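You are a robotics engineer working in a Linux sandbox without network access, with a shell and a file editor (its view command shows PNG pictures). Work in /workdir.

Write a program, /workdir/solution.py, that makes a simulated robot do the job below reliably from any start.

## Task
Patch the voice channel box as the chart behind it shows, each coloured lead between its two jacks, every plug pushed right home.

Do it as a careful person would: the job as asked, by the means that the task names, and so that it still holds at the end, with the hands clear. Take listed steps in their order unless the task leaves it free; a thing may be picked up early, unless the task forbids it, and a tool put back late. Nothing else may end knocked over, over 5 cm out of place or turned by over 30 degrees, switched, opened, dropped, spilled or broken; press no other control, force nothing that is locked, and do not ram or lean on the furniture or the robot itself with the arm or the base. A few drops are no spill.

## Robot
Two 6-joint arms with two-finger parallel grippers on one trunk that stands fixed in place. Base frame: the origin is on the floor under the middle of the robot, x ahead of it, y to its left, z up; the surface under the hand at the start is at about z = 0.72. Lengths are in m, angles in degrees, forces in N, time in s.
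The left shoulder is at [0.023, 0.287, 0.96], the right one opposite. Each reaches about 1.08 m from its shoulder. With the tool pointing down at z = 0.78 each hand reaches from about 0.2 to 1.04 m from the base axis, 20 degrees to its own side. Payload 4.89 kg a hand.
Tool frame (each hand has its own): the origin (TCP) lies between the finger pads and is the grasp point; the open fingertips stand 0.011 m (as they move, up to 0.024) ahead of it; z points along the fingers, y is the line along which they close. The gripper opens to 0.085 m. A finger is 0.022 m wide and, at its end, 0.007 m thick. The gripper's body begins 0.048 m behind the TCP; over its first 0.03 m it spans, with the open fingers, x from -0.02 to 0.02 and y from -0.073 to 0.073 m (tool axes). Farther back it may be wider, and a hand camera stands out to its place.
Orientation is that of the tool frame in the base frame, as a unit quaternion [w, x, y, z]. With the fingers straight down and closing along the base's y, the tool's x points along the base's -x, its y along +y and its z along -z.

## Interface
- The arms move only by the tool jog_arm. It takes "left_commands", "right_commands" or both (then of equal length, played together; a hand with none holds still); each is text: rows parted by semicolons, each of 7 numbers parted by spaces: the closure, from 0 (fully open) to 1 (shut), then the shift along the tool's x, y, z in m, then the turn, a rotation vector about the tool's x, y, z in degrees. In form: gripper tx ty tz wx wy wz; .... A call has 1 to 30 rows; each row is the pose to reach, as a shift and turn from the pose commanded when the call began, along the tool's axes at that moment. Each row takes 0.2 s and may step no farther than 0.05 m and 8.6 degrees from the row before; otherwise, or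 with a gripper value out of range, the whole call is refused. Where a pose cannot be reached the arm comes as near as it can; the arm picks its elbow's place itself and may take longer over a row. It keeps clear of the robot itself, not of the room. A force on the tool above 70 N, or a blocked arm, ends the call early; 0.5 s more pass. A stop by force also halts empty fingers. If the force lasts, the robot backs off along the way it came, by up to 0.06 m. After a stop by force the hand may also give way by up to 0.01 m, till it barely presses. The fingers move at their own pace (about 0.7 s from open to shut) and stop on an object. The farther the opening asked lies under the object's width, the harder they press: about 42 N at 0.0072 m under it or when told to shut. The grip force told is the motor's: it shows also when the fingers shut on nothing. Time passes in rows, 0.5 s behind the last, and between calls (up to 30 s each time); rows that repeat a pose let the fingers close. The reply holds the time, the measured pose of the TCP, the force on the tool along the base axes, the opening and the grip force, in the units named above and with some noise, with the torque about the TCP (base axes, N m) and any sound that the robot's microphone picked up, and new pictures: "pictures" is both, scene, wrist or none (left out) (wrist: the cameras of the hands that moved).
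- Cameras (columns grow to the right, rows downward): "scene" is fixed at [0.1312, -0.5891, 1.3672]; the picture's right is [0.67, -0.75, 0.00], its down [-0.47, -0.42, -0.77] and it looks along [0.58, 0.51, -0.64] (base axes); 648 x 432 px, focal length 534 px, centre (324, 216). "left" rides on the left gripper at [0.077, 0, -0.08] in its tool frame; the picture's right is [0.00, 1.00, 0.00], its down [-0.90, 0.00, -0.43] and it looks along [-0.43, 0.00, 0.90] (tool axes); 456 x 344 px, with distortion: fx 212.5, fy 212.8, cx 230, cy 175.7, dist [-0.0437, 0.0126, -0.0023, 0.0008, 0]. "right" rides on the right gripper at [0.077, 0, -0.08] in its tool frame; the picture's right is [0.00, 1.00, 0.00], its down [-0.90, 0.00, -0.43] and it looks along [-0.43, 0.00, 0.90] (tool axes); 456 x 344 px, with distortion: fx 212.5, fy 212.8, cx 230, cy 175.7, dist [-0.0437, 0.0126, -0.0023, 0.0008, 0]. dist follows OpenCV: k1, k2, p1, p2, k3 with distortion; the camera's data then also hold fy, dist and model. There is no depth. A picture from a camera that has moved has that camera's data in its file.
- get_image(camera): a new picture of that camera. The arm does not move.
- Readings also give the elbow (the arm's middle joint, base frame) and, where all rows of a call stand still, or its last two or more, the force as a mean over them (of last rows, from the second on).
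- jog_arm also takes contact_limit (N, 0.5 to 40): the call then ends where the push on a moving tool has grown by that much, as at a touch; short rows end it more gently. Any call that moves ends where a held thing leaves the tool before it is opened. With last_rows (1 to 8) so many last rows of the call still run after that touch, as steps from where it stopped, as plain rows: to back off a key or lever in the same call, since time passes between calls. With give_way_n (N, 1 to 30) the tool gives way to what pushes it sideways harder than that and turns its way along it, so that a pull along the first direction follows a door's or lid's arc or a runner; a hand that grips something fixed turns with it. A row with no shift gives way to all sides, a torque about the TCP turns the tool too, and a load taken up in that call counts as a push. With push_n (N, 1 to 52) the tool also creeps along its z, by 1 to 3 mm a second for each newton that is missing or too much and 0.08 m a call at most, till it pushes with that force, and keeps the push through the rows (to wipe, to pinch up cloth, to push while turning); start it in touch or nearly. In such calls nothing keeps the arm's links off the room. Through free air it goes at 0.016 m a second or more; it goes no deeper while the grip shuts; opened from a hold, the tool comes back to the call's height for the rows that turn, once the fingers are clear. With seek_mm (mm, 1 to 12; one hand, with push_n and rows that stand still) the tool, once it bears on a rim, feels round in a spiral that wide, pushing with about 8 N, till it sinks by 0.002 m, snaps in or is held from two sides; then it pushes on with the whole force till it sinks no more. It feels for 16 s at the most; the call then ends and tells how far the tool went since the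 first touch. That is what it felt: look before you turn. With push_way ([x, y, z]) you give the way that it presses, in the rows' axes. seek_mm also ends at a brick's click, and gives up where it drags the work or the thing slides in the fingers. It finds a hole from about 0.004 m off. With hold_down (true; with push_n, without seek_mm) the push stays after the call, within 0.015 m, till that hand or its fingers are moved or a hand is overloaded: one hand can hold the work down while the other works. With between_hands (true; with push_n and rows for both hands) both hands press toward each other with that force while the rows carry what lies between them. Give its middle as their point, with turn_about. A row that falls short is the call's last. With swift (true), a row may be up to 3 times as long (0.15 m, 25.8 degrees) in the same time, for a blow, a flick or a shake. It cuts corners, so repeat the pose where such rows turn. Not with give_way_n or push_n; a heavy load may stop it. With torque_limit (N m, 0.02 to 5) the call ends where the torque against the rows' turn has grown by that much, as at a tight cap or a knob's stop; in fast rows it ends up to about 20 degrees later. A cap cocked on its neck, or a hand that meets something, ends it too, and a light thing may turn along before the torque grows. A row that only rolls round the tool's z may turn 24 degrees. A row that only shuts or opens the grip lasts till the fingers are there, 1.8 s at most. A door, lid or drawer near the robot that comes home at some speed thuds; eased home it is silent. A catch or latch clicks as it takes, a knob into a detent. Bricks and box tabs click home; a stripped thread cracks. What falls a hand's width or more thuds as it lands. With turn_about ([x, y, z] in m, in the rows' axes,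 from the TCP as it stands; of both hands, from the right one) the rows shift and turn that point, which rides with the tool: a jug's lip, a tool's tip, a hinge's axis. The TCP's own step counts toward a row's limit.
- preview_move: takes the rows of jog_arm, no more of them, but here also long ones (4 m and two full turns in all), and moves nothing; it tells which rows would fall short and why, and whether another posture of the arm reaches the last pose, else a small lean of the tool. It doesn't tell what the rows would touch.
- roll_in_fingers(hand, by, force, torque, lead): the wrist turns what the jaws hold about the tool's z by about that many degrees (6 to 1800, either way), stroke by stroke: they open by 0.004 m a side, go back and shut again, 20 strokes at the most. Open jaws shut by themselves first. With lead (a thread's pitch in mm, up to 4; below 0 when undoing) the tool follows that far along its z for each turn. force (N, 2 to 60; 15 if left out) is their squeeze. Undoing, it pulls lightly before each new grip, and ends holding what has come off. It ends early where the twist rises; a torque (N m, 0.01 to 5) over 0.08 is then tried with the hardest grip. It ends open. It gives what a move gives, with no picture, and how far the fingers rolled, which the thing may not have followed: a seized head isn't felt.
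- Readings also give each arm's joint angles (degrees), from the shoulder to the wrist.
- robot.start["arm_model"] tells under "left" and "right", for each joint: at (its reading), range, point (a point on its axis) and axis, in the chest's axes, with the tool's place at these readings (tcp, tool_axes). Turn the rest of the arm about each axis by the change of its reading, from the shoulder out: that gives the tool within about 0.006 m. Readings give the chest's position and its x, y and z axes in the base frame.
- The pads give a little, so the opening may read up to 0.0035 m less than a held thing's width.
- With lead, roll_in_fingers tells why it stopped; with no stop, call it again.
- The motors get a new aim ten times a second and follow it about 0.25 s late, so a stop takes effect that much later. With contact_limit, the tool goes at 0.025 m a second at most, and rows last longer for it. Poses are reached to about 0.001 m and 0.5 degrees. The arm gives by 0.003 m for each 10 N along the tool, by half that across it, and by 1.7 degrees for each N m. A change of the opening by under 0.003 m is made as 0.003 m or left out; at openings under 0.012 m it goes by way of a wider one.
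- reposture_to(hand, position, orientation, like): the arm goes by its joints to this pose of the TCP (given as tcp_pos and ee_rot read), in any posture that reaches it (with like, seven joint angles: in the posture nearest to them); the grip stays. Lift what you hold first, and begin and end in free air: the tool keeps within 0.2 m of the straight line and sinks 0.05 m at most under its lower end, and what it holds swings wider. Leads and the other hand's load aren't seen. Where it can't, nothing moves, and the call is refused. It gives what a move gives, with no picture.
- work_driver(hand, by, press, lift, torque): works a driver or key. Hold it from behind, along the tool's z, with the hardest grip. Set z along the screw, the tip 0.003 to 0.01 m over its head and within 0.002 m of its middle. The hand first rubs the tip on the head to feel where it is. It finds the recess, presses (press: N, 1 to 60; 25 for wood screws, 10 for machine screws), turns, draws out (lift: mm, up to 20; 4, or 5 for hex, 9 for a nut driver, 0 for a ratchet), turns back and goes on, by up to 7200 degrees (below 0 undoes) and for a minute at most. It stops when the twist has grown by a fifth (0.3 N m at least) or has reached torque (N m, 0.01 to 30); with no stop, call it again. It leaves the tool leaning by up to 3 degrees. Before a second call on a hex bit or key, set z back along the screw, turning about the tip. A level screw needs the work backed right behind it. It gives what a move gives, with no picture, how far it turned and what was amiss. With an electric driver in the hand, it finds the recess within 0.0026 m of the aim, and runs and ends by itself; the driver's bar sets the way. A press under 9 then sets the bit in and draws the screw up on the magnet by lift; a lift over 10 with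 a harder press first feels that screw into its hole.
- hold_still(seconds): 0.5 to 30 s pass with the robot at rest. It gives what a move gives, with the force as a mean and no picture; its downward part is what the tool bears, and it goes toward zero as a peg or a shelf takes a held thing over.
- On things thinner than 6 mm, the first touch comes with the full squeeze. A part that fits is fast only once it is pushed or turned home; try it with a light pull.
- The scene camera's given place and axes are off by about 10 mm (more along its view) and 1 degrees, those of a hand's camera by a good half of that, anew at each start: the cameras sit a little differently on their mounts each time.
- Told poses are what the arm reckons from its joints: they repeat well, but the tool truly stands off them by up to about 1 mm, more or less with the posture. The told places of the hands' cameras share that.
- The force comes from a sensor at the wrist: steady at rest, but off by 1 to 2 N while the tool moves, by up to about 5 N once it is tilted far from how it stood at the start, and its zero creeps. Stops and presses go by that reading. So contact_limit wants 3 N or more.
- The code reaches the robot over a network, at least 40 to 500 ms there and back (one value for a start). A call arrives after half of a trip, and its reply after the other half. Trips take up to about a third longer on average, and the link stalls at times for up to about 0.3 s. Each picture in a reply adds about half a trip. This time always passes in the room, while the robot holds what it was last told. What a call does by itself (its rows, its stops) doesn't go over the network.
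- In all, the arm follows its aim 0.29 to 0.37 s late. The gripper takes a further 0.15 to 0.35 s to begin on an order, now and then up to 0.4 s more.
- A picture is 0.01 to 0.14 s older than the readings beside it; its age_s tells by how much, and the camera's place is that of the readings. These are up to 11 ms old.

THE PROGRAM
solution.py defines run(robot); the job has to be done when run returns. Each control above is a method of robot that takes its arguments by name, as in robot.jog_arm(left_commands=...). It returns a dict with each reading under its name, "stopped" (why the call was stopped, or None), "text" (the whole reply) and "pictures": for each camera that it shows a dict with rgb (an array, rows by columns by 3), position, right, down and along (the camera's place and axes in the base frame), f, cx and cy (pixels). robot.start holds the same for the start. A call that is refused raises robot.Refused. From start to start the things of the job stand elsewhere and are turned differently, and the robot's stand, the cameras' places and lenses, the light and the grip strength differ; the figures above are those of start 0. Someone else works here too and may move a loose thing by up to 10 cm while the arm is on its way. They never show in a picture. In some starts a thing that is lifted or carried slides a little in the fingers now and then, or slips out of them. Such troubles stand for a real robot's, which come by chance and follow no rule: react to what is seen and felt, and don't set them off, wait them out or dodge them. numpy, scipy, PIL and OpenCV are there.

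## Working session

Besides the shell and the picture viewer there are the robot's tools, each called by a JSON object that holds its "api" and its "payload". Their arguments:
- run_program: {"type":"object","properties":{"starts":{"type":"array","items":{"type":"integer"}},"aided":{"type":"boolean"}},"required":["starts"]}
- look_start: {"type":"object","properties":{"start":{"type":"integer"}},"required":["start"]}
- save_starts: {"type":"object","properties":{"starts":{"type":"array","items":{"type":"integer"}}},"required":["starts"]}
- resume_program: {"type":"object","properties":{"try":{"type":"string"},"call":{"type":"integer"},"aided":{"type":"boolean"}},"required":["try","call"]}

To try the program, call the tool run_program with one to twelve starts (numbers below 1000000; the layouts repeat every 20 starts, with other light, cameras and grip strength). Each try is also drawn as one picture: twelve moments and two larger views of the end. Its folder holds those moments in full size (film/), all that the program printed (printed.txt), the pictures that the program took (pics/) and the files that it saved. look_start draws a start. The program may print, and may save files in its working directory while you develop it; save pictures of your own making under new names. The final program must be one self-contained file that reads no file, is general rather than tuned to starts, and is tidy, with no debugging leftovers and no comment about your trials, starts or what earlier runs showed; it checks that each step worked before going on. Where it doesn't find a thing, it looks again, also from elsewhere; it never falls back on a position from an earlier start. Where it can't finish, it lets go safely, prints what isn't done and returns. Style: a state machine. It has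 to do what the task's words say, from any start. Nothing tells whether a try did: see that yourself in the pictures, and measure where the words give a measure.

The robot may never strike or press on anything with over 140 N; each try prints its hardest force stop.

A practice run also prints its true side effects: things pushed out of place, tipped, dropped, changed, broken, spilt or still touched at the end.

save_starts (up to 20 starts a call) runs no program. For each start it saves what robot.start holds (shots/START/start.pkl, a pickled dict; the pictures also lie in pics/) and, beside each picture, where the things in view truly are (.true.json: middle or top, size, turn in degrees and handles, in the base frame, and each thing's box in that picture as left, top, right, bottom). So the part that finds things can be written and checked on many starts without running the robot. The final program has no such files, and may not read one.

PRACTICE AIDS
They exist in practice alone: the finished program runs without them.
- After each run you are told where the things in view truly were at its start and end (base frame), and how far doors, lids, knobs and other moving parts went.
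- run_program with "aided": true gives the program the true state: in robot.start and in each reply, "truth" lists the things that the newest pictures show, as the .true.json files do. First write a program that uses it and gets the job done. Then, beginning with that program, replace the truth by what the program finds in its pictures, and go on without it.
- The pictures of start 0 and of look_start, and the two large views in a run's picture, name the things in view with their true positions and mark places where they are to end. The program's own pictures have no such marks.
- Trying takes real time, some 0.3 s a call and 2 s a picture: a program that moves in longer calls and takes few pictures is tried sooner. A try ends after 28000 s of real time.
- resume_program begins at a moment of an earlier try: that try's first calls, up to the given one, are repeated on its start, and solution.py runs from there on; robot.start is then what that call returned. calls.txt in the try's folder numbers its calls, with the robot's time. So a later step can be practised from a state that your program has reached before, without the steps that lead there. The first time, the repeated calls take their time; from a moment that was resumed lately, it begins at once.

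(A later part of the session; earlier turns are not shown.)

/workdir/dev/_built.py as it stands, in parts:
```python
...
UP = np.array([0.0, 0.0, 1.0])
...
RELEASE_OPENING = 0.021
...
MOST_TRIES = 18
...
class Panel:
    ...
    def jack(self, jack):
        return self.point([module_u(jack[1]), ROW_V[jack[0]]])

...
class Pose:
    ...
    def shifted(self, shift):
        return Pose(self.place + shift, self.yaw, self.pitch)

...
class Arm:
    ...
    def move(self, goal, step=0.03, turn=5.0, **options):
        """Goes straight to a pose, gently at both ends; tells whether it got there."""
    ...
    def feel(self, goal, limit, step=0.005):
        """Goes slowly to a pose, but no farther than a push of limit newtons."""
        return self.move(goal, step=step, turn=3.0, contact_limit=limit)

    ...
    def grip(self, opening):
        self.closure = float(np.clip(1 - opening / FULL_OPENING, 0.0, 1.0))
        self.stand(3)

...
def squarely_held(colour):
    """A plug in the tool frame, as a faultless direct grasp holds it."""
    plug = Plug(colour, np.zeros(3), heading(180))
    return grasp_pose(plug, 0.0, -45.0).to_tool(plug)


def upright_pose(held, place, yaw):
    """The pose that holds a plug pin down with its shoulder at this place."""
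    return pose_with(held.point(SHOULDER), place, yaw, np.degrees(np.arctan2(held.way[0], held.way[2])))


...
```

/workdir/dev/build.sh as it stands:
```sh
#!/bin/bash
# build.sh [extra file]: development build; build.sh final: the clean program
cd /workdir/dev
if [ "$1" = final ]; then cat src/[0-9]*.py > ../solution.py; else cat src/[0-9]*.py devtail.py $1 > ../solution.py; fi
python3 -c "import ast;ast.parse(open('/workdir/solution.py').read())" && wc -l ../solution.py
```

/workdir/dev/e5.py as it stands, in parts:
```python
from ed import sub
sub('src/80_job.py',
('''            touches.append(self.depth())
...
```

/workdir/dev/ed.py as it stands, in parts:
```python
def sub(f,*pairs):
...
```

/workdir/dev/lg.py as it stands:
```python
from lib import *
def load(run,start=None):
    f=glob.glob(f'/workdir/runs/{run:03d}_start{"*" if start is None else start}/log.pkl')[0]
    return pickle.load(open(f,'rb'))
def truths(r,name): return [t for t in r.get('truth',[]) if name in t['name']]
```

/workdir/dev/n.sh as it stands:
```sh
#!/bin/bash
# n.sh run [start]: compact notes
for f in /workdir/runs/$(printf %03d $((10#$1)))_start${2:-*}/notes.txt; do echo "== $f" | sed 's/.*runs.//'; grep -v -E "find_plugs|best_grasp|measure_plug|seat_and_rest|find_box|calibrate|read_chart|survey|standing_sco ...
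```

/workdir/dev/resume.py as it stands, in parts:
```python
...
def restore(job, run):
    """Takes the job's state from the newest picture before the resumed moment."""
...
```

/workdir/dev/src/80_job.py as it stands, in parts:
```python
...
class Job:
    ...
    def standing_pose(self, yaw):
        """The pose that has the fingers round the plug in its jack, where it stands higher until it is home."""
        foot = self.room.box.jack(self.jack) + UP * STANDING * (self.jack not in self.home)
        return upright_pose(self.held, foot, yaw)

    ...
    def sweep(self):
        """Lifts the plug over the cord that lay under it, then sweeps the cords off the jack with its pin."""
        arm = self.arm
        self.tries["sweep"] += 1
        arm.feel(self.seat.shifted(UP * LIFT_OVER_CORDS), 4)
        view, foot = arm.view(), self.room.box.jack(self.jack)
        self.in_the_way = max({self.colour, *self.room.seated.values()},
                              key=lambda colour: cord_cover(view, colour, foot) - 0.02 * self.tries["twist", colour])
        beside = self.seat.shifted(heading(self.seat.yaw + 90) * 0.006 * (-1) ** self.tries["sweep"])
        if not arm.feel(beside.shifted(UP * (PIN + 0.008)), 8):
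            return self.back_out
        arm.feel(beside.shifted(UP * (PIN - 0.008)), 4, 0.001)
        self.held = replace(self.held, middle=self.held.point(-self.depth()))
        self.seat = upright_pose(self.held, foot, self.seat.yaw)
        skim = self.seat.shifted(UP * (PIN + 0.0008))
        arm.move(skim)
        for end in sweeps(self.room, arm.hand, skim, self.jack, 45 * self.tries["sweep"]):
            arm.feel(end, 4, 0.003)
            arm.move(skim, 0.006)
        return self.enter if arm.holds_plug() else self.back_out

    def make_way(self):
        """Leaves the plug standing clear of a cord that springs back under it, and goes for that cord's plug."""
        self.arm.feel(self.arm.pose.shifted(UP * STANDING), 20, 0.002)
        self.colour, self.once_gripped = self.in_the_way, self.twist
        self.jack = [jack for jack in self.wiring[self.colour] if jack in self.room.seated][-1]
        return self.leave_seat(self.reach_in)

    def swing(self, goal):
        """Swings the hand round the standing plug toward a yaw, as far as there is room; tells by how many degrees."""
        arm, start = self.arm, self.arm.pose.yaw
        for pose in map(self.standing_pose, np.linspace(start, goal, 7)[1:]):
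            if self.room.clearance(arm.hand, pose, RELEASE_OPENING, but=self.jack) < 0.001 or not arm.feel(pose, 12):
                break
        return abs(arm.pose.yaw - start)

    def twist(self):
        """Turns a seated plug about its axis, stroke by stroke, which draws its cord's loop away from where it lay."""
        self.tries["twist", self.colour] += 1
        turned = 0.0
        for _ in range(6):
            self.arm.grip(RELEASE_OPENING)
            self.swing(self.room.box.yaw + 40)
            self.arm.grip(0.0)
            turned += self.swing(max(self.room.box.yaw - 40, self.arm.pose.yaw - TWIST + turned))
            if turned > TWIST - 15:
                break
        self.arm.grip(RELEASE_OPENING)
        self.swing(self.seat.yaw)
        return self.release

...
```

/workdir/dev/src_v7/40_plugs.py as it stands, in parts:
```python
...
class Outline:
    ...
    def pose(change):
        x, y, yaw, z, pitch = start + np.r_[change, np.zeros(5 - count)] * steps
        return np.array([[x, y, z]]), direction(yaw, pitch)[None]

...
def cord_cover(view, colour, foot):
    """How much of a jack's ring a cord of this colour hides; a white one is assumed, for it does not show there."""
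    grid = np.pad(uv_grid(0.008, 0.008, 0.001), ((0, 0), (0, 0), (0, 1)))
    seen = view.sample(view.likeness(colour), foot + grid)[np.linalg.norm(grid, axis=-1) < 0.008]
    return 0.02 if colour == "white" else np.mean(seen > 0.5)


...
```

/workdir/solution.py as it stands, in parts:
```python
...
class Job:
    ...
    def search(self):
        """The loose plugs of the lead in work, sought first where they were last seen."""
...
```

```bash
cd /workdir/dev; cp -r src src_v8; python3 - <<'E'
from ed import sub
sub('src/80_job.py',
 ('cord_cover(view, colour, foot) - 0.02 * self.tries["twist", colour]','cord_cover(view, colour, foot) - 0.1 * self.tries["twist", colour]'),
 ('''        """Leaves the plug standing clear of a cord that springs back under it, and goes for that cord's plug."""
''','''        """Leaves the plug standing clear of a cord that springs back under it, and goes for that cord's plug."""
        if self.tries[self.colour] >= MOST_TRIES:
            return self.release
'''),
 ('''                break
        self.arm.grip(RELEASE_OPENING)
        self.swing(self.seat.yaw)
''','''                break
        if self.jack in self.home:
            standing = self.standing_pose(self.arm.pose.yaw)
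            self.arm.feel(standing.shifted(-UP * 0.006), 12, 0.001)
            self.arm.move(standing)
        self.arm.grip(RELEASE_OPENING)
        self.swing(self.seat.yaw)
'''))
E
./build.sh; grep -n "make_way\|twist" ../runs/054_start302/notes.txt | head -4; cat resume.py; cat src/20_view.py src/40_plugs.py | head -300
```

```text
1796 ../solution.py
266:[916 2137s] make_way red ('IN', 2) 
269:[927 2172s] twist blue ('IN', 5) 
321:[1100 2502s] make_way red ('IN', 2) 
324:[1111 2537s] twist blue ('IN', 5) 
import glob
def restore(job, run):
    """Takes the job's state from the newest picture before the resumed moment."""
    start = job.arms['left'].robot.start
    for f in glob.glob(f'/workdir/runs/{run:03d}_*/log.pkl'):
        st, log = pickle.load(open(f, 'rb'))
        hit = [k for k, e in enumerate(log) if abs(e[3].get('clock', -99) - start['clock']) < 25 and all(np.allclose(e[3][h + '_tcp_pos'], start[h + '_tcp_pos'], atol=0.0015) for h in HANDS)]
        if hit: break
    else: raise RuntimeError('no match')
    c = [e[3]['ctx'] for e in log[:hit[-1] + 2] if 'ctx' in e[3]][-1]
    job.colour, job.jack = c['colour'], c['jack']
    job.room.seated = dict(c['seated']); job.room.box = Panel(*c['box']); job.room.chart = Panel(*c['chart'], CHART_SLOPE, CHART_SCALE)
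    job.wiring = {'blue':[('OUT',3),('IN',5)],'white':[('OUT',4),('IN',3)],'yellow':[('OUT',2),('IN',4)],'red':[('OUT',0),('IN',2)]}
    for h, a in job.arms.items():
        a.mount = c['arms'][h][3]; a.closure = 1.0 if a.opening < 0.017 else float(np.clip(1 - a.opening / 0.085, 0, 1))
    job.arm = job.arms[c['holder']]; job.held = c['held'] and Plug(job.colour, *c['held'])
    job.home = set(c.get('home', c['seated'])); job.seat = c.get('seat') and Pose(*c['seat']); job.last_seen = dict(c.get('last_seen', {}))
    for e in log[:hit[-1] + 1]:
        if e[1] in ('survey', 'check_box') and 'ctx' in e[3]: job.room.map_table([View(e[3]['pictures'][e[2]], e[3]['ctx']['arms'][e[2]][3])], job.colour)
def report(job, tag):
    arm = job.arm; r = [e[3] for e in arm.robot.log if 'clock' in e[3]][-1]; h = arm.hand
    j = job.room.box.jack(job.jack); est = arm.pose.to_room(job.held); f = heading(arm.pose.yaw); side = heading(arm.pose.yaw + 90)
    T = [t for t in r.get('truth', []) if t['name'] == job.colour + ' jumper plug']
    t = min(T, key=lambda t: np.linalg.norm(t['centre'] - j)) if T else None
    F = np.array(r.get(h + '_mean force', r[h + '_force'])); M = np.array(r[h + '_torque']); tip = est.point(TIP) - j
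    print(f"{tag:8s} t{r['clock']:.0f} tip {tip@f*1e3:5.1f} {tip@side*1e3:5.1f} {tip[2]*1e3:5.1f} pitch {arm.pose.pitch:.1f} F {F@f:5.1f} {F@side:5.1f} {F[2]:5.1f} M {M@side:5.2f} op {arm.opening*1e3:.1f}",
          t and f"true c {(t['centre']-j)@f*1e3:.1f} {(t['centre']-j)[2]*1e3:.1f} tilt {t['tilt']}", arm.heard, (arm.stopped or '')[:20], [v for k, v in r.items() if 'went' in k], file=arm.robot.notes)
# ---------------------------------------------------------------- pictures

class View:
    """A picture with its camera.  mount is the camera's shift and turn from its told place."""

    def __init__(self, picture, mount):
        self.picture = picture
        self.rgb = np.asarray(picture["rgb"], np.float32)
        self.focal = np.array([picture["f"], picture.get("fy", picture["f"])], float)
        self.centre = np.array([picture["cx"], picture["cy"]], float) - 0.5
        self.dist = np.array(picture.get("dist", np.zeros(5)), float)
        left, _, right = np.linalg.svd(np.stack([picture[k] for k in ("right", "down", "along")], 1))
        self.told_axes = left @ right
        self.told_place = np.array(picture["position"], float)
        self.set_mount(mount)
        self.cache = {}

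    def set_mount(self, mount):
        self.place = self.told_place + self.told_axes @ mount[:3]
        self.axes = self.told_axes @ Rotation.from_rotvec(mount[3:]).as_matrix()

    def project(self, points):
        local = (np.asarray(points) - self.place) @ self.axes
        depth = np.maximum(local[..., 2], 1e-3)
        x, y = np.clip(local[..., 0] / depth, -2, 2), np.clip(local[..., 1] / depth, -2, 2)
        k1, k2, p1, p2, k3 = self.dist
        r = x * x + y * y
        gain = 1 + r * (k1 + r * (k2 + r * k3))
        bent = np.stack([x * gain + 2 * p1 * x * y + p2 * (r + 2 * x * x),
                         y * gain + p1 * (r + 2 * y * y) + 2 * p2 * x * y], -1)
        return np.where(local[..., 2:] > 0.01, bent * self.focal + self.centre, -1e3)

    def sees(self, points, margin=2):
        pixels = self.project(points)
        return np.all((pixels >= margin) & (pixels < np.array(self.rgb.shape[1::-1]) - margin), -1)

    def sample(self, image, points):
        """The image's values where a grid of points appears; zero outside the picture."""
        pixels = self.project(points).astype(np.float32)
        grid = pixels.reshape(-1, pixels.shape[-2], 2)
        return cv2.remap(image, grid, None, cv2.INTER_LINEAR).reshape(pixels.shape[:-1] + image.shape[2:])

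    def table_colour(self):
        if "table" not in self.cache:
            x, y = np.mgrid[0.30:0.85:0.005, -0.45:0.45:0.005]
            points = np.stack([x, y, np.full_like(x, TABLE_Z)], -1)
            seen = self.sample(self.rgb, points)[self.sees(points)]
            if len(seen) < 200:
                seen = self.rgb.reshape(-1, 3)
            top = seen.max(1)
            grey = seen[(top - seen.min(1) < 0.25 * top) & (top > 55)]
            self.cache["table"] = np.median(grey, 0) if len(grey) > 20 else np.full(3, 110.0, np.float32)
        return self.cache["table"]

    def balanced(self):
        """The picture in units of the table's grey."""
        if "balanced" not in self.cache:
            self.cache["balanced"] = self.rgb / self.table_colour()
        return self.cache["balanced"]

    def likeness(self, colour):
        """About 1 where the picture shows a lead of this colour, about 0 elsewhere."""
        if colour not in self.cache:
            self.cache[colour] = colour_likeness(self.balanced(), colour)
        return self.cache[colour]


def colour_likeness(rgb, colour):
    r, g, b = rgb[..., 0], rgb[..., 1], rgb[..., 2]
    top = rgb.max(-1) + 0.15
    if colour == "red":
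        value = (r - np.maximum(g, b) - np.abs(g - b)) / top / 0.55
    elif colour == "yellow":
        value = (np.minimum(r, g) - b - np.maximum(np.abs(r - 1.15 * g) - 0.2 * g, 0)) / top / 0.58
    elif colour == "blue":
        value = (b - r - 2 * np.maximum(r - g, 0) - 2 * np.maximum(g - 0.8 * b, 0)) / top / 0.57
    elif colour == "grey":
        value = np.minimum(np.minimum(1.3 - 4 * (rgb.max(-1) - rgb.min(-1)) / top, 5 * rgb.max(-1) - 2), 1.0)
    else:
        value = (rgb.min(-1) - 0.5 * (rgb.max(-1) - rgb.min(-1)) - 0.85) / 0.75
    return np.clip(value, 0.0, 1.2).astype(np.float32)


# ---------------------------------------------------------------- plugs

@dataclass
class Plug:
    """A plug: the middle of its barrel and the way that its pin points."""
    colour: str
    middle: np.ndarray
    way: np.ndarray
    score: float = 0.0

    def point(self, along):
        return self.middle + np.multiply.outer(along, self.way)

    def rise(self):
        return float(np.degrees(np.arcsin(self.way[2])))

    def gap_to(self, other):
        ends = np.array([TAIL, SHOULDER])
        return np.linalg.norm(self.point(ends) - other.point(ends), axis=-1).max()


class Outline:
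    """How much of its lead's colour a plug shows at points along and across it."""

    def __init__(self, white, step):
        along, across = np.mgrid[-0.027:0.058 if white else 0.027:step, -0.0105:0.0106:step]
        cone = np.interp(along, [TAIL, -BARREL_HALF], [0.0023, 0.0044])
        radius = np.select([along < -BARREL_HALF, along < SHOULDER, along < TIP], [cone, PLUG_RADIUS, 0.0032], 0.0)

        def soft(inside):
            return 0.5 + 0.5 * np.tanh(inside / 0.001)

        def part(start, end, width):
            return soft(along - start) * soft(end - along) * soft(width - np.abs(across))

        body = part(-1.0, -BARREL_HALF, cone) + part(-BARREL_HALF, BARREL_HALF, PLUG_RADIUS)
        weight = np.ones_like(body)
        if white:
            collar, pin = part(BARREL_HALF, SHOULDER, PLUG_RADIUS), part(SHOULDER, TIP, 0.0028)
            body = body + 0.65 * collar + 0.45 * pin
            weight = np.where(along > SHOULDER + 0.006, 0.3, 1.0) * (1 - 0.7 * (collar + pin))
        self.along, self.across = along.ravel(), across.ravel()
        self.toward = np.sqrt(np.maximum(radius ** 2 - across ** 2, 0.0)).ravel()
        self.mirror = np.arange(body.size).reshape(body.shape)[:, ::-1].ravel()
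        self.beside = soft(np.abs(across) - radius - 0.001).ravel()
        self.weight = weight.ravel() / weight.sum()
        centred = body.ravel() - self.weight @ body.ravel()
        self.signal = self.weight * centred / np.sqrt(self.weight @ centred ** 2)

    def match(self, view, colour, middles, ways, crowded=False):
        """Correlation of the picture with plugs at these poses; a crowded one may have a neighbour on one side."""
        across = unit(np.cross(ways, view.place - middles))
        toward = np.cross(across, ways)
        points = middles[:, None] + np.einsum("kp,kni->npi", [self.along, self.across, self.toward],
                                              [ways, across, toward])
        seen = view.sample(view.likeness(colour), points)
        if crowded:
            seen = seen - 0.8 * self.beside * np.maximum(seen - seen[:, self.mirror] - 0.2, 0.0)
        seen = seen - (seen @ self.weight)[:, None]
        return seen @ self.signal / np.sqrt(seen ** 2 @ self.weight + 0.003)


OUTLINES = {(white, fine): Outline(white, 0.001 if fine else 0.0021)
            for white in (False, True) for fine in (False, True)}


def direction(yaw, pitch):
    return np.stack([np.cos(yaw) * np.cos(pitch), np.sin(yaw) * np.cos(pitch), np.sin(pitch) + 0 * yaw], -1)


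def on_table(views, place):
    """Where a plug would lie on the table that the pictures show at about this place."""
    ray = np.mean([unit(place - view.place) for view in views], 0)
    return place + ray * (TABLE_Z + PLUG_RADIUS - place[2]) / ray[2]


def fit_plug(views, plug, free):
    """Draws a plug onto the pictures; one that is not free is taken to lie level on the table."""
    outline = OUTLINES[plug.colour == "white", True]
    middle = plug.middle if free else on_table(views, plug.middle)
    start = np.r_[middle[:2], np.arctan2(plug.way[1], plug.way[0]), middle[2], np.arcsin(plug.way[2]) * free]
    count = 5 if free else 3
    steps = np.array([0.002, 0.002, 0.1, 0.002, 0.1])

    def pose(change):
        x, y, yaw, z, pitch = start + np.r_[change, np.zeros(5 - count)] * steps
        return np.array([[x, y, z]]), direction(yaw, pitch)[None]

    def misfit(change):
        middles, ways = pose(change)
        sunk = max(TABLE_Z - middles[0, 2] - min(TIP * ways[0, 2], -0.002), 0.0)
        return 5 * sunk - np.mean([outline.match(view, plug.colour, middles, ways, not free)[0] for view in views])

    fit = minimize(misfit, np.zeros(count), method="Nelder-Mead",
                   options={"initial_simplex": np.r_[np.zeros((1, count)), np.eye(count)],
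                            "xatol": 0.03, "fatol": 3e-4, "maxfev": 400})
    middles, ways = pose(fit.x)
    return Plug(plug.colour, middles[0], ways[0], float(-fit.fun))


def cord_trail(view, plug):
    """How faint the best trail of a lead's colour gets on its way out from a plug's tail, to beyond a pin's length."""
    along, across = np.mgrid[-0.068:0.024:0.001, -0.046:0.0461:0.001]
    aside = unit(np.cross(plug.way, view.place - plug.middle))
    seen = view.sample(view.likeness(plug.colour), plug.point(along) + across[..., None] * aside)
    seen[(along > -0.021) & (np.abs(across) < 0.010)] = 0.0
    from_tail = np.hypot(along + 0.022, across)
    trail = np.where(from_tail < 0.003, seen, 0.0)
    for _ in range(70):
        trail = np.minimum(cv2.dilate(trail, None), seen)
    return trail[from_tail > 0.044].max()


def right_way_round(views, plug):
    """A white plug looks much the same from both ends, but its cord leaves only one."""
    turned = replace(plug, way=-plug.way)
    if plug.colour == "white" and sum(cord_trail(view, turned) - cord_trail(view, plug) for view in views) > 0:
        return turned
    return plug


def measure_plug(views, plug):
    """A plug as pictures from both its sides show it; one that is all but level lies flat on the table."""
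    free = fit_plug(views, right_way_round(views, fit_plug(views, plug, True)), True)
    level = fit_plug(views, right_way_round(views, plug), False)
    all_but_level = free.middle[2] < TABLE_Z + PLUG_RADIUS + 0.0012 and abs(free.rise()) < 5
    return level if all_but_level or level.score > free.score + 0.03 else free


def barrel_spots(views, colour, middle, half, heights):
    """Places where all the pictures show a patch of the colour about as wide as one or two barrels."""
    step = 0.002
    grid = np.pad(uv_grid(*half, step), ((0, 0), (0, 0), (0, 1))) + [middle[0], middle[1], 0.0]
    small, large, larger = (cv2.getStructuringElement(cv2.MORPH_ELLIPSE, (n, n)) for n in (4, 15, 17))

    def narrow(view, height):
        seen = view.sample(view.likeness(colour), grid + UP * height)
        return cv2.erode(seen, small) - cv2.dilate(cv2.erode(seen, large), larger)

    strength = np.array([cv2.GaussianBlur(np.min([narrow(view, height) for view in views], 0), (0, 0), 1.5)
                         for height in heights])
    level, best = strength.argmax(0), strength.max(0)
    peaks = np.argwhere((best == ndimage.maximum_filter(best, 9)) & (best > 0.25))
    peaks = sorted(map(tuple, peaks), key=lambda at: -best[at])[:10]
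    return [grid[at] + UP * heights[level[at]] for at in peaks]


def plug_at(views, colour, spot):
    """The plug that best explains a patch of colour, lying level if the pictures allow that."""
    outline = OUTLINES[colour == "white", False]
    yaws = np.radians(np.arange(0, 360, 15.0))

    def fitted(centre, pitches, asides, free):
        ways = np.concatenate([direction(yaws, np.radians(pitch)) for pitch in pitches])
        middles = np.concatenate([centre + ways * along + np.cross(UP, ways) * aside
                                  for along in (-0.007, 0.0, 0.007) for aside in asides])
        ways = np.tile(ways, (3 * len(asides), 1))
        scores = np.mean([outline.match(view, colour, middles, ways, not free) for view in views], 0)
        best = np.argmax(scores)
        guess = Plug(colour, middles[best], ways[best], scores[best])
        if guess.score < 0.4:
            return guess
        return fit_plug(views, right_way_round(views, fit_plug(views, guess, free)), free)

    free = fitted(spot, (0, -25, -50, -75, 25, 50), (0.0,), True)
    if min(spot[2], free.middle[2]) < TABLE_Z + 0.04:
        level = fitted(on_table(views, spot), (0,), (-0.006, -0.003, 0.0, 0.003, 0.006), False)
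        if level.score > free.score - 0.02:
            return level
    return free


def find_plugs(views, colour, middle, half, least):
    """The plugs of one colour that two or more pictures show at middle and round it, the clearest first."""
    heights = TABLE_Z + PLUG_RADIUS + np.arange(0.0, 0.085, 0.0077)
    spots = [spot for band in np.split(heights, [3]) for spot in barrel_spots(views, colour, middle, half, band)]
    plugs = [plug_at(views, colour, spot) for spot in spots + [middle]]
    kept = []
    for plug in sorted(plugs, key=lambda plug: -plug.score):
        gaps = [segment_distance(plug.middle, other.point(TAIL), other.point(SHOULDER)) for other in kept]
        if plug.score > least and min(gaps, default=1.0) > 0.0095:
            kept.append(plug)
    return kept


def cord_cover(view, colour, foot):
    """How much of a jack's ring a cord of this colour hides; a white one is assumed, for it does not show there."""
    grid = np.pad(uv_grid(0.008, 0.008, 0.001), ((0, 0), (0, 0), (0, 1)))
    seen = view.sample(view.likeness(colour), foot + grid)[np.linalg.norm(grid, axis=-1) < 0.008]
    return 0.02 if colour == "white" else np.mean(seen > 0.5)


def standing_score(views, colour, foot):
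    """Above zero if some picture shows a plug of this colour standing in a jack; a white one's side looks grey."""
    shifts = np.mgrid[-0.002:0.0021:0.001, -0.002:0.0021:0.001, -0.001:0.0011:0.001].reshape(3, -1).T
    middles, ways = foot + UP * SHOULDER + shifts, np.tile(-UP, (len(shifts), 1))
    shade, least = ("grey", 0.24) if colour == "white" else (colour, 0.42)
    return max(OUTLINES[False, True].match(view, shade, middles, ways).max() for view in views) - least
```

```bash
cd /workdir/dev; for f in x4.py x5.py x6.py; do echo "# $f"; cat $f | head -20; done; sed -n 255,272p ../runs/054_start302/notes.txt | cut -c1-170; sed -n 912,920p ../runs/054_start302/calls.txt | cut -c1-140
```

```text
# x4.py
def dev_setup(rec, job):
    done = set(); _push = Job.push
    def push(self):
        state = _push(self); key = (self.colour, self.jack[0])
        victim = {('white', 'IN'): 'blue', ('red', 'IN'): 'yellow', ('yellow', 'IN'): 'yellow'}.get(key)
        if victim and key not in done and self.jack in self.home:
            done.add(key); self.home.discard(self.jack); self.in_the_way = victim; self.once_gripped = self.make_way
            return self.regrip
        return state
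    Job.push = push
    _s = Job.swing
    def swing(self, goal):
        r = _s(self, goal); rec.say('    swing', round(goal - self.room.box.yaw), round(r), self.arm.opening, _true(rec, job)); return r
    Job.swing = swing
# x5.py
from lg import *
ims=[]
for run,s in ((53,217),(54,301),(54,316),(53,209)):
    st,log=load(run,s); k=0
    for n,tag,h,r in log:
        if 'ctx' in r and tag=='sweep' and k<4:
            k+=1
            i=np.ascontiguousarray(np.asarray(r['pictures'][h]['rgb'])[::-1,::-1,::-1]); i=i[110:310,80:380].copy()
            i=cv2.resize(i,None,fx=1.3,fy=1.3,interpolation=cv2.INTER_CUBIC); cv2.putText(i,f'{s} {n}',(3,14),0,0.5,(0,255,255),1); ims.append(i)
mont(ims[:12],4,'z.png',1.0)
# x6.py
import glob
def restore(job, run):
    """Takes the job's state from the newest picture before the resumed moment."""
    start = job.arms['left'].robot.start
    for f in glob.glob(f'/workdir/runs/{run:03d}_*/log.pkl'):
        st, log = pickle.load(open(f, 'rb'))
        hit = [k for k, e in enumerate(log) if abs(e[3].get('clock', -99) - start['clock']) < 25 and all(np.allclose(e[3][h + '_tcp_pos'], start[h + '_tcp_pos'], atol=0.0015) for h in HANDS)]
        if hit: break
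    else: raise RuntimeError('no match')
    c = [e[3]['ctx'] for e in log[:hit[-1] + 2] if 'ctx' in e[3]][-1]
    job.colour, job.jack = c['colour'], c['jack']
    job.room.seated = dict(c['seated']); job.room.box = Panel(*c['box']); job.room.chart = Panel(*c['chart'], CHART_SLOPE, CHART_SCALE)
    job.wiring = {'blue':[('OUT',3),('IN',5)],'white':[('OUT',4),('IN',3)],'yellow':[('OUT',2),('IN',4)],'red':[('OUT',0),('IN',2)]}
    for h, a in job.arms.items():
        a.mount = c['arms'][h][3]; a.closure = 1.0 if a.opening < 0.017 else float(np.clip(1 - a.opening / 0.085, 0, 1))
    job.arm = job.arms[c['holder']]; job.held = c['held'] and Plug(job.colour, *c['held'])
    job.home = set(c.get('home', c['seated'])); job.seat = c.get('seat') and Pose(*c['seat']); job.last_seen = dict(c.get('last_seen', {}))
    for e in log[:hit[-1] + 1]:
        if e[1] in ('survey', 'check_box') and 'ctx' in e[3]: job.room.map_table([View(e[3]['pictures'][e[2]], e[3]['ctx']['arms'][e[2]][3])], job.colour)
def report(job, tag):
[877 2074s]   ! sweep left [0.6575, 0.0632, 0.8295] F [0.3, -3.2, -1.3] open 0.0132 lim 4  stopped in row 8 (left hand): contact
[880 2082s] enter red ('IN', 2) 
[883 2088s] push red ('IN', 2) 
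[899 2111s]   ! push left [0.643, 0.0532, 0.7987] F [-2.2, -0.1, 23.8] open 0.0132 lim None snap 
[900 2113s]     steps 11:3 11:5 15:4 17:4 18:6 18:9 19:12 20:15 20:16 26:10 26:12 28:13 28:18 28:22 28:25 30:25S -> regrip
[900 2113s] regrip red ('IN', 2) 
[902 2116s] grip_standing red ('IN', 2) 
[904 2118s] push red ('IN', 2) 
[913 2132s]     steps 26:4 26:8 27:12 27:15 28:16 28:20 28:23 29:27 -> regrip
[913 2132s] regrip red ('IN', 2) 
[915 2135s] grip_standing red ('IN', 2) 
[916 2137s] make_way red ('IN', 2) 
[921 2155s] reach_in blue ('IN', 5) 
[926 2170s] grip_standing blue ('IN', 5) 
[927 2172s] twist blue ('IN', 5) 
[960 2237s] release blue ('IN', 5) 
[967 2256s]     find_box check_box 0.5
[967 2256s] reach_in red ('IN', 2) 
912 2130.1 s jog_arm
913 2131.5 s jog_arm
914 2133.7 s jog_arm
915 2135.2 s jog_arm
916 2137.0 s jog_arm
917 2139.0 s jog_arm
918 2142.1 s jog_arm
919 2144.6 s jog_arm
920 2149.6 s jog_arm
```

```bash
cd /workdir/dev; cat resume.py > x7.py; cat >> x7.py <<'E'
def dev_first(job):
    restore(job, 54)
    job.held = squarely_held('red'); job.in_the_way = 'blue'
    job.seat = upright_pose(job.held, job.room.box.jack(job.jack), job.arm.pose.yaw)
    job.room.seated[job.jack] = 'red'; job.tries['red'] = 2; job.tries['sweep'] = 5
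    return job.make_way
E
./build.sh x7.py; ls ../runs/054_start302 | head
```

```text
1829 ../solution.py
calls.txt
film
film.png
log.pkl
notes.txt
pics
printed.txt
solution.py
```

{"api": "resume_program", "payload": {"try": "054_start302", "call": 916, "aided": true}}

```text
start 302: the program ran to its end; ended at 3295 s after 576 calls; force stops 0; side effects: none; picture: runs/055_start302/film.png
truly, at the start (base frame, m): red jumper lead middle [0.769, 0.211, 0.723]; red jumper plug middle [0.661, 0.216, 0.727], turned -124.0 degrees; red jumper plug middle [0.681, 0.245, 0.727], turned -124.0 degrees; yellow jumper lead middle [0.806, -0.269, 0.723]; yellow jumper plug middle [0.693, -0.294, 0.727], turned -68.0 degrees; yellow jumper plug middle [0.706, -0.328, 0.727], turned -68.0 degrees; white jumper lead middle [0.721, 0.297, 0.723]; white jumper plug middle [0.604, 0.304, 0.727], turned -102.0 degrees; white jumper plug middle [0.612, 0.339, 0.727], turned -102.0 degrees; blue jumper lead middle [0.564, -0.143, 0.723]; blue jumper plug middle [0.486, -0.056, 0.727], turned -129.0 degrees; blue jumper plug middle [0.464, -0.084, 0.727], turned -129.0 degrees; low diffuser block middle [0.585, 0.425, 0.747], turned -87.0 degrees; low diffuser block middle [0.66, 0.425, 0.747], turned -88.0 degrees; tall diffuser block middle [0.735, 0.425, 0.772], turned -94.0 degrees; short diffuser block middle [0.585, 0.5, 0.735], turned -94.0 degrees
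truly, at the end (base frame, m): red jumper lead middle [0.689, 0.118, 0.809]; red jumper plug middle [0.662, 0.051, 0.772], turned 82.0 degrees; red jumper plug middle [0.717, 0.125, 0.772], turned -80.0 degrees; yellow jumper lead middle [0.679, -0.019, 0.81]; yellow jumper plug middle [0.649, -0.03, 0.772], turned 81.0 degrees; yellow jumper plug middle [0.704, 0.044, 0.772], turned -148.0 degrees; white jumper lead middle [0.654, -0.036, 0.81]; white jumper plug middle [0.691, -0.037, 0.772], turned -114.0 degrees; white jumper plug middle [0.656, 0.01, 0.772], turned -54.0 degrees; blue jumper lead middle [0.667, -0.014, 0.792]; blue jumper plug middle [0.643, -0.071, 0.772], turned -120.0 degrees; blue jumper plug middle [0.698, 0.004, 0.772], turned -56.0 degrees; china door knob middle [0.37, -0.55, 0.733], turned -90.0 degrees; frame thumb nut middle [0.37, -0.615, 0.727], turned -90.0 degrees; hinge post middle [0.451, -0.477, 0.741], turned -90.0 degrees; door plinth middle [0.495, -0.645, 0.74], turned -90.0 degrees
proud home 8 t 3294 reach_in 6 twist 3 regrip 17 sweep 6
```

```bash
cd /workdir/dev; ./n.sh 55 | grep -E "twist|make_way|release|reach_in|steps" | cut -c1-140 | head -70
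```

```text
[0] make_way red I2 
[5] reach_in blue I5 
[11] twist blue I5 
[46] release blue I5 true -0.5 0.7 5.4 tilt 0 pitch 45
[53] reach_in red I2 
[72] steps 22:3 22:7 23:9 25:10 27:10 28:12 29:14 29:18 29:22 29:25 -> regrip
[85] steps 25:4 25:8 25:12 25:16 27:18 27:23 29:24 29:28 -> regrip
[121] steps 11:3 12:6 16:3 17:3 18:6 18:9 19:11 20:14 20:15 26:10 27:12 27:16 27:20 28:21 29:24S -> regrip
[133] steps 26:4 26:8 26:12 28:14 28:17 28:21 28:25 -> regrip
[169] steps 11:3 11:5 15:4 17:4 18:7 18:9 19:12 20:15 20:17 26:10 27:11 27:14 28:18 28:23 29:24S -> regrip
[183] steps 26:4 27:8 27:10 28:12 28:16 29:19 30:21 30:24 30:27 -> regrip
[186] make_way red I2 
[191] reach_in blue I5 
[197] twist blue I5 
[232] release blue I5 true -0.5 0.7 5.4 tilt 1 pitch 45
[239] reach_in red I2 
[258] steps 22:4 22:8 23:9 25:9 27:11 28:12 28:15 28:20 29:24 29:26 -> regrip
[270] steps 26:4 26:8 26:12 27:14 27:18 27:23 27:25 -> regrip
[305] steps 11:3 11:5 15:4 17:4 17:8 18:9 19:12 20:14 24:11 26:10 27:12 27:16 27:18 29:20S -> regrip
[319] steps 25:5 25:9 26:13 26:16 27:18 28:20 29:21 29:25 29:28 -> regrip
[356] steps 10:3 12:5 15:3 17:3 18:7 18:8 19:11 20:13 24:10 26:9 26:12 28:13 28:17 28:22 28:24 30:25S -> regrip
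[368] steps 26:4 26:8 26:13 27:16 28:18 28:23 29:26 -> regrip
[371] make_way red I2 
[376] reach_in white I3 
[382] twist white I3 
[427] release white I3 true -0.4 0.8 5.4 tilt 1 pitch 45
[434] reach_in red I2 
[453] steps 22:4 22:8 23:9 25:9 26:11 27:13 27:16 27:20 28:24 28:26 -> regrip
[465] steps 25:4 25:8 25:12 26:14 27:19 27:23 27:27 -> regrip
[501] steps 11:4 12:6 15:4 17:4 18:7 18:10 19:12 19:15 20:17 26:10 27:12 27:16 27:20 27:24 29:25 -> regrip
[514] steps 26:5 26:8 27:11 28:12 28:17 28:20 29:24 29:28 -> regrip
[550] steps 11:5 11:7 14:6 17:6 17:9 17:13 17:15 18:17 19:18 26:11 27:12 27:17 27:20 27:24 27:26 -> regrip
[560] steps 25:5 25:9 25:13 29:11S 29:17S -> release
[560] release red I2 true 0.1 1.4 5.4 tilt 0 pitch 45
```

```bash
cd /workdir/dev; ./build.sh final; cat src/30_panel.py; awk 'length>120' ../solution.py; python3 - <<'E'
import ast,re,collections
src=open('/workdir/solution.py').read()
t=ast.parse(src)
names=collections.Counter(re.findall(r'[A-Za-z_]\w*',src))
defs=set()
for n in ast.walk(t):
    if isinstance(n,(ast.FunctionDef,ast.ClassDef)): defs.add(n.name)
    if isinstance(n,ast.Name) and isinstance(n.ctx,ast.Store): defs.add(n.id)
    if isinstance(n,ast.Attribute) and isinstance(n.ctx,ast.Store): defs.add(n.attr)
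    if isinstance(n,ast.alias): defs.add(n.asname or n.name)
    if isinstance(n,ast.arg): defs.add(n.arg)
print('once:',[d for d in defs if names[d]<2])
print([l for l in src.splitlines() if re.search(r'open\(|pickle|truth|print\(',l)])
E
tail -c 200 ../solution.py | cat -A | tail -8
```

```text
1691 ../solution.py
# ---------------------------------------------------------------- the panel and the chart

def module_u(column):
    return (column - 2.5) * MODULE_WIDTH


@dataclass
class Panel:
    """The box's panel, or its drawing on the chart.  yaw is the way that its back edge lies."""
    middle: np.ndarray
    yaw: float
    slope: float = 0.0
    scale: float = 1.0

    def axes(self):
        slope = np.radians(self.slope)
        return np.array([heading(self.yaw - 90), -heading(self.yaw) * np.cos(slope) - UP * np.sin(slope)])

    def point(self, uv):
        return self.middle + np.asarray(uv) @ self.axes() * self.scale

    def jack(self, jack):
        return self.point([module_u(jack[1]), ROW_V[jack[0]]])

    def moved(self, change):
        return Panel(self.middle + change[:3], self.yaw + np.degrees(change[3]), self.slope, self.scale)

    def gap_to(self, other):
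        corners = np.array([[-1, -1], [-1, 1], [1, -1], [1, 1]]) * BOX_HALF
        return flat_distance(self.point(corners), other.point(corners)).max()


def panel_edges():
    """Points on the panel's edges: their place, their normal and the change of colour along it."""
    dark = np.full(3, 0.45)
    edges = []
    for row, column in JACKS:
        for angle in np.arange(0, 360, 18):
            normal = heading(angle)[:2]
            edges.append(([module_u(column), ROW_V[row]] + normal * RING_RADIUS, normal,
                          MODULE_RGB[column] - RING_RGB[row]))
    for column, colour in enumerate(MODULE_RGB):
        for shift, sign in itertools.product((-0.011, -0.007, 0.007, 0.011), (-1, 1)):
            u = module_u(column) + shift
            edges.append(([u, sign * MODULE_HALF_LENGTH], [0, sign], dark - colour))
            edges.append(([u, -0.037 + sign * 0.0047], [0, sign], colour - dark))
    for column, change in enumerate(np.diff(MODULE_RGB, axis=0)):
        for v in np.arange(-0.042, 0.061, 0.009):
            edges.append(([module_u(column + 0.5), v], [1, 0], change - change.mean()))
    places, normals, changes = (np.array(part, float) for part in zip(*edges))
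    return places, normals, unit(changes)


EDGE_UV, EDGE_NORMAL, EDGE_CHANGE = panel_edges()
ON_RING = np.arange(len(EDGE_UV)) < 20 * len(JACKS)


def pattern(rgb):
    """Hue and brightness, scaled so that they count alike in matching."""
    total = rgb.sum(-1) + 0.6
    return np.stack([(rgb[..., 0] - rgb[..., 1]) / total, (rgb[..., 2] - rgb[..., 1]) / total,
                     0.04 * np.minimum(total, 6.0)], -1).astype(np.float32)


def uv_grid(half_u, half_v, step):
    u = np.arange(-round(half_u / step), round(half_u / step) + 1) * step
    v = np.arange(-round(half_v / step), round(half_v / step) + 1) * step
    return np.stack(np.meshgrid(u, v), -1)


def panel_colours(uv):
    """What the bare panel shows at these places."""
    u, v = uv[..., 0], uv[..., 1]
    column = np.clip(np.floor(u / MODULE_WIDTH + 3), 0, 5).astype(int)
    rgb = MODULE_RGB[column]
    rgb[(np.abs(u - module_u(column)) < 0.014) & (np.abs(v + 0.037) < 0.0047)] = 0.45
    for row, jack_column in JACKS:
        radius = np.hypot(u - module_u(jack_column), v - ROW_V[row])
        rgb[radius < RING_RADIUS] = RING_RGB[row]
        rgb[radius < 0.0036] = 0.4
    rgb[(np.abs(u) > 3 * MODULE_WIDTH) | (np.abs(v) > MODULE_HALF_LENGTH)] = 0.5
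    return rgb


def match_panel(view, guesses, reach_u, reach_v):
    """Slides the panel's pattern over the plane of each guess and returns the best fit."""
    step = 0.003
    template = pattern(cv2.GaussianBlur(panel_colours(uv_grid(0.129, 0.072, step)), (0, 0), 0.7))
    image = pattern(cv2.GaussianBlur(view.balanced(), (0, 0), 0.8))
    grid = uv_grid(0.129 + reach_u, 0.072 + reach_v, step)
    half = np.array(template.shape[:2]) // 2
    best, best_score = None, -1.0
    for guess in guesses:
        seen = view.sample(image, guess.point(grid))
        seen[::2, ::2] += 0.02
        scores = cv2.matchTemplate(seen, template, cv2.TM_CCOEFF_NORMED)
        at = np.unravel_index(np.argmax(scores), scores.shape)
        if scores[at] > best_score:
            best_score = scores[at]
            best = Panel(guess.point(grid[tuple(at + half)]), guess.yaw, guess.slope, guess.scale)
    return best


def trace_edges(view, panel, reach, wanted=True):
    """Looks for each edge within reach; returns those found, their rays and their sharpness."""
    offsets = np.linspace(-1, 1, 33) * (reach + 0.002)
    step = offsets[1] - offsets[0]
    points = panel.point(EDGE_UV[:, None] + EDGE_NORMAL[:, None] * offsets[:, None])
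    profile = np.einsum("eoc,ec->eo", view.sample(view.balanced(), points), EDGE_CHANGE)
    rise = ndimage.gaussian_filter1d(profile, max(0.0006 / step, 1.0), axis=1, order=1, mode="nearest")
    peak = np.argmax(rise, 1)
    inner = np.clip(peak, 1, len(offsets) - 2)
    before, top, after = (rise[np.arange(len(peak)), inner + k] for k in (-1, 0, 1))
    found = offsets[inner] + step * 0.5 * (before - after) / np.minimum(before - 2 * top + after, -1e-9)
    good = (wanted & view.sees(points).all(1) & (np.abs(offsets[peak]) <= reach) & (top / step > 45)).nonzero()[0]
    hits = panel.point(EDGE_UV[good] + EDGE_NORMAL[good] * found[good, None])
    pixels_per_metre = np.linalg.norm(view.project(points[good, 17]) - view.project(points[good, 16]), axis=1) / step
    return good, (hits - view.place) @ view.axes, np.minimum(pixels_per_metre, 1500.0)


def edge_errors(view, panel, traced):
    """How far the traced edges lie from those of this panel, in about pixels."""
    good, rays, pixels_per_metre = traced
    axes = panel.axes()
    normal = np.cross(*axes)
    rays = rays @ view.axes.T
    hits = view.place + rays * ((panel.middle - view.place) @ normal / (rays @ normal))[:, None]
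    uv = (hits - panel.middle) @ axes.T / panel.scale
    return np.sum((uv - EDGE_UV[good]) * EDGE_NORMAL[good], 1) * pixels_per_metre


def fit_panel(view, panel, reaches=(0.006, 0.004, 0.002, 0.0015)):
    """Draws a panel onto the edges in the picture; returns it and the share of edges that agree."""
    errors = np.zeros(0)
    for reach in reaches:
        traced = trace_edges(view, panel, reach)
        if len(traced[0]) < 30:
            return panel, 0.0
        fit = least_squares(lambda c: np.r_[edge_errors(view, panel.moved(c), traced), 100 * c[2]],
                            np.zeros(4), loss="cauchy", f_scale=250 * reach, x_scale=[1e-3, 1e-3, 1e-3, 1e-2])
        panel, errors = panel.moved(fit.x), fit.fun[:-1]
    return panel, np.count_nonzero(np.abs(errors) < 0.6) / len(EDGE_UV)


def find_box(view, near=None):
    """The box's panel in this picture, or None."""
    if near is not None:
        panel, share = fit_panel(view, near, (0.003, 0.002, 0.0015))
        if share > 0.4:
            return panel
    middle = np.array([0.68, 0.0, TABLE_Z + PANEL_HEIGHT])
    guess = match_panel(view, [Panel(middle, yaw) for yaw in range(-60, 61, 4)], 0.36, 0.30)
    panel, share = fit_panel(view, guess)
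    return panel if share > 0.4 else None


def calibrate(views, panels):
    """The camera's mount and the panel's place from several views of it, or None if they clash."""
    mount = np.zeros(6)
    traces = [trace_edges(view, panel, 0.0015, ON_RING) for view, panel in zip(views, panels)]
    panel = panels[0]

    def errors(change):
        for view in views:
            view.set_mount(change[:6])
        return np.concatenate([edge_errors(view, panel.moved(change[6:]), traced)
                               for view, traced in zip(views, traces)])

    for loss, scale in (("soft_l1", 2.0), ("cauchy", 0.3)):
        fit = least_squares(lambda c: np.r_[errors(c), 30 * c[:3], 15 * c[3:6]], np.r_[mount, np.zeros(4)],
                            loss=loss, f_scale=scale, x_scale=1e-3)
        mount, panel = fit.x[:6], panel.moved(fit.x[6:])
    errors(np.r_[mount, np.zeros(4)])
    worst = max(np.median(np.abs(edge_errors(view, panel, traced))) for view, traced in zip(views, traces))
    return (mount, panel) if worst < 0.6 and np.linalg.norm(mount[:3]) < 0.03 else None


def find_chart(view, box):
    """The drawing on the chart behind the box, or None."""
    height = TABLE_Z + CHART_DRAWING_UP * np.sin(np.radians(CHART_SLOPE))
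    guesses = [Panel(np.array([box.middle[0] + back, box.middle[1], height]), yaw, CHART_SLOPE, CHART_SCALE)
               for back in np.arange(0.12, 0.42, 0.015) for yaw in range(-20, 21, 5)]
    chart, share = fit_panel(view, match_panel(view, guesses, 0.21, 0.012))
    return chart if share > 0.35 else None


def read_wiring(view, chart):
    """The two jacks of each colour as the chart marks them, or None if some are hidden."""
    margin = np.array([[u, v] for u in (-0.145, 0.145) for v in np.linspace(-0.06, 0.06, 9)])
    paper = np.percentile(view.sample(view.rgb, chart.point(margin)), 75, axis=0)
    wiring = {colour: [] for colour in COLOURS}
    for jack in JACKS:
        spots = chart.point(uv_grid(0.001, 0.001, 0.001) + [module_u(jack[1]), ROW_V[jack[0]]])
        rgb = view.sample(view.rgb, spots).mean((0, 1)) / paper * 1.7
        scores = {colour: colour_likeness(rgb, colour) for colour in COLOURS}
        colour = max(scores, key=scores.get)
        if scores[colour] > 0.55:
            wiring[colour].append(jack)
    return wiring if all(len(jacks) == 2 for jacks in wiring.values()) else None


once: []
['                print(f"Not done: something holds the {arm.hand} hand back, so it stays where it is.")', '            print("Not done: the box or its chart could not be read, so no lead is patched.")', '                print(f"Not done: the {colour} plug is not home in {MODULES[column]} {row}.")']
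    def run(self):$
        state = self.find_box$
        while state is not None:$
            state = state()$
$
$
def run(robot):$
    Job(robot).run()$
```

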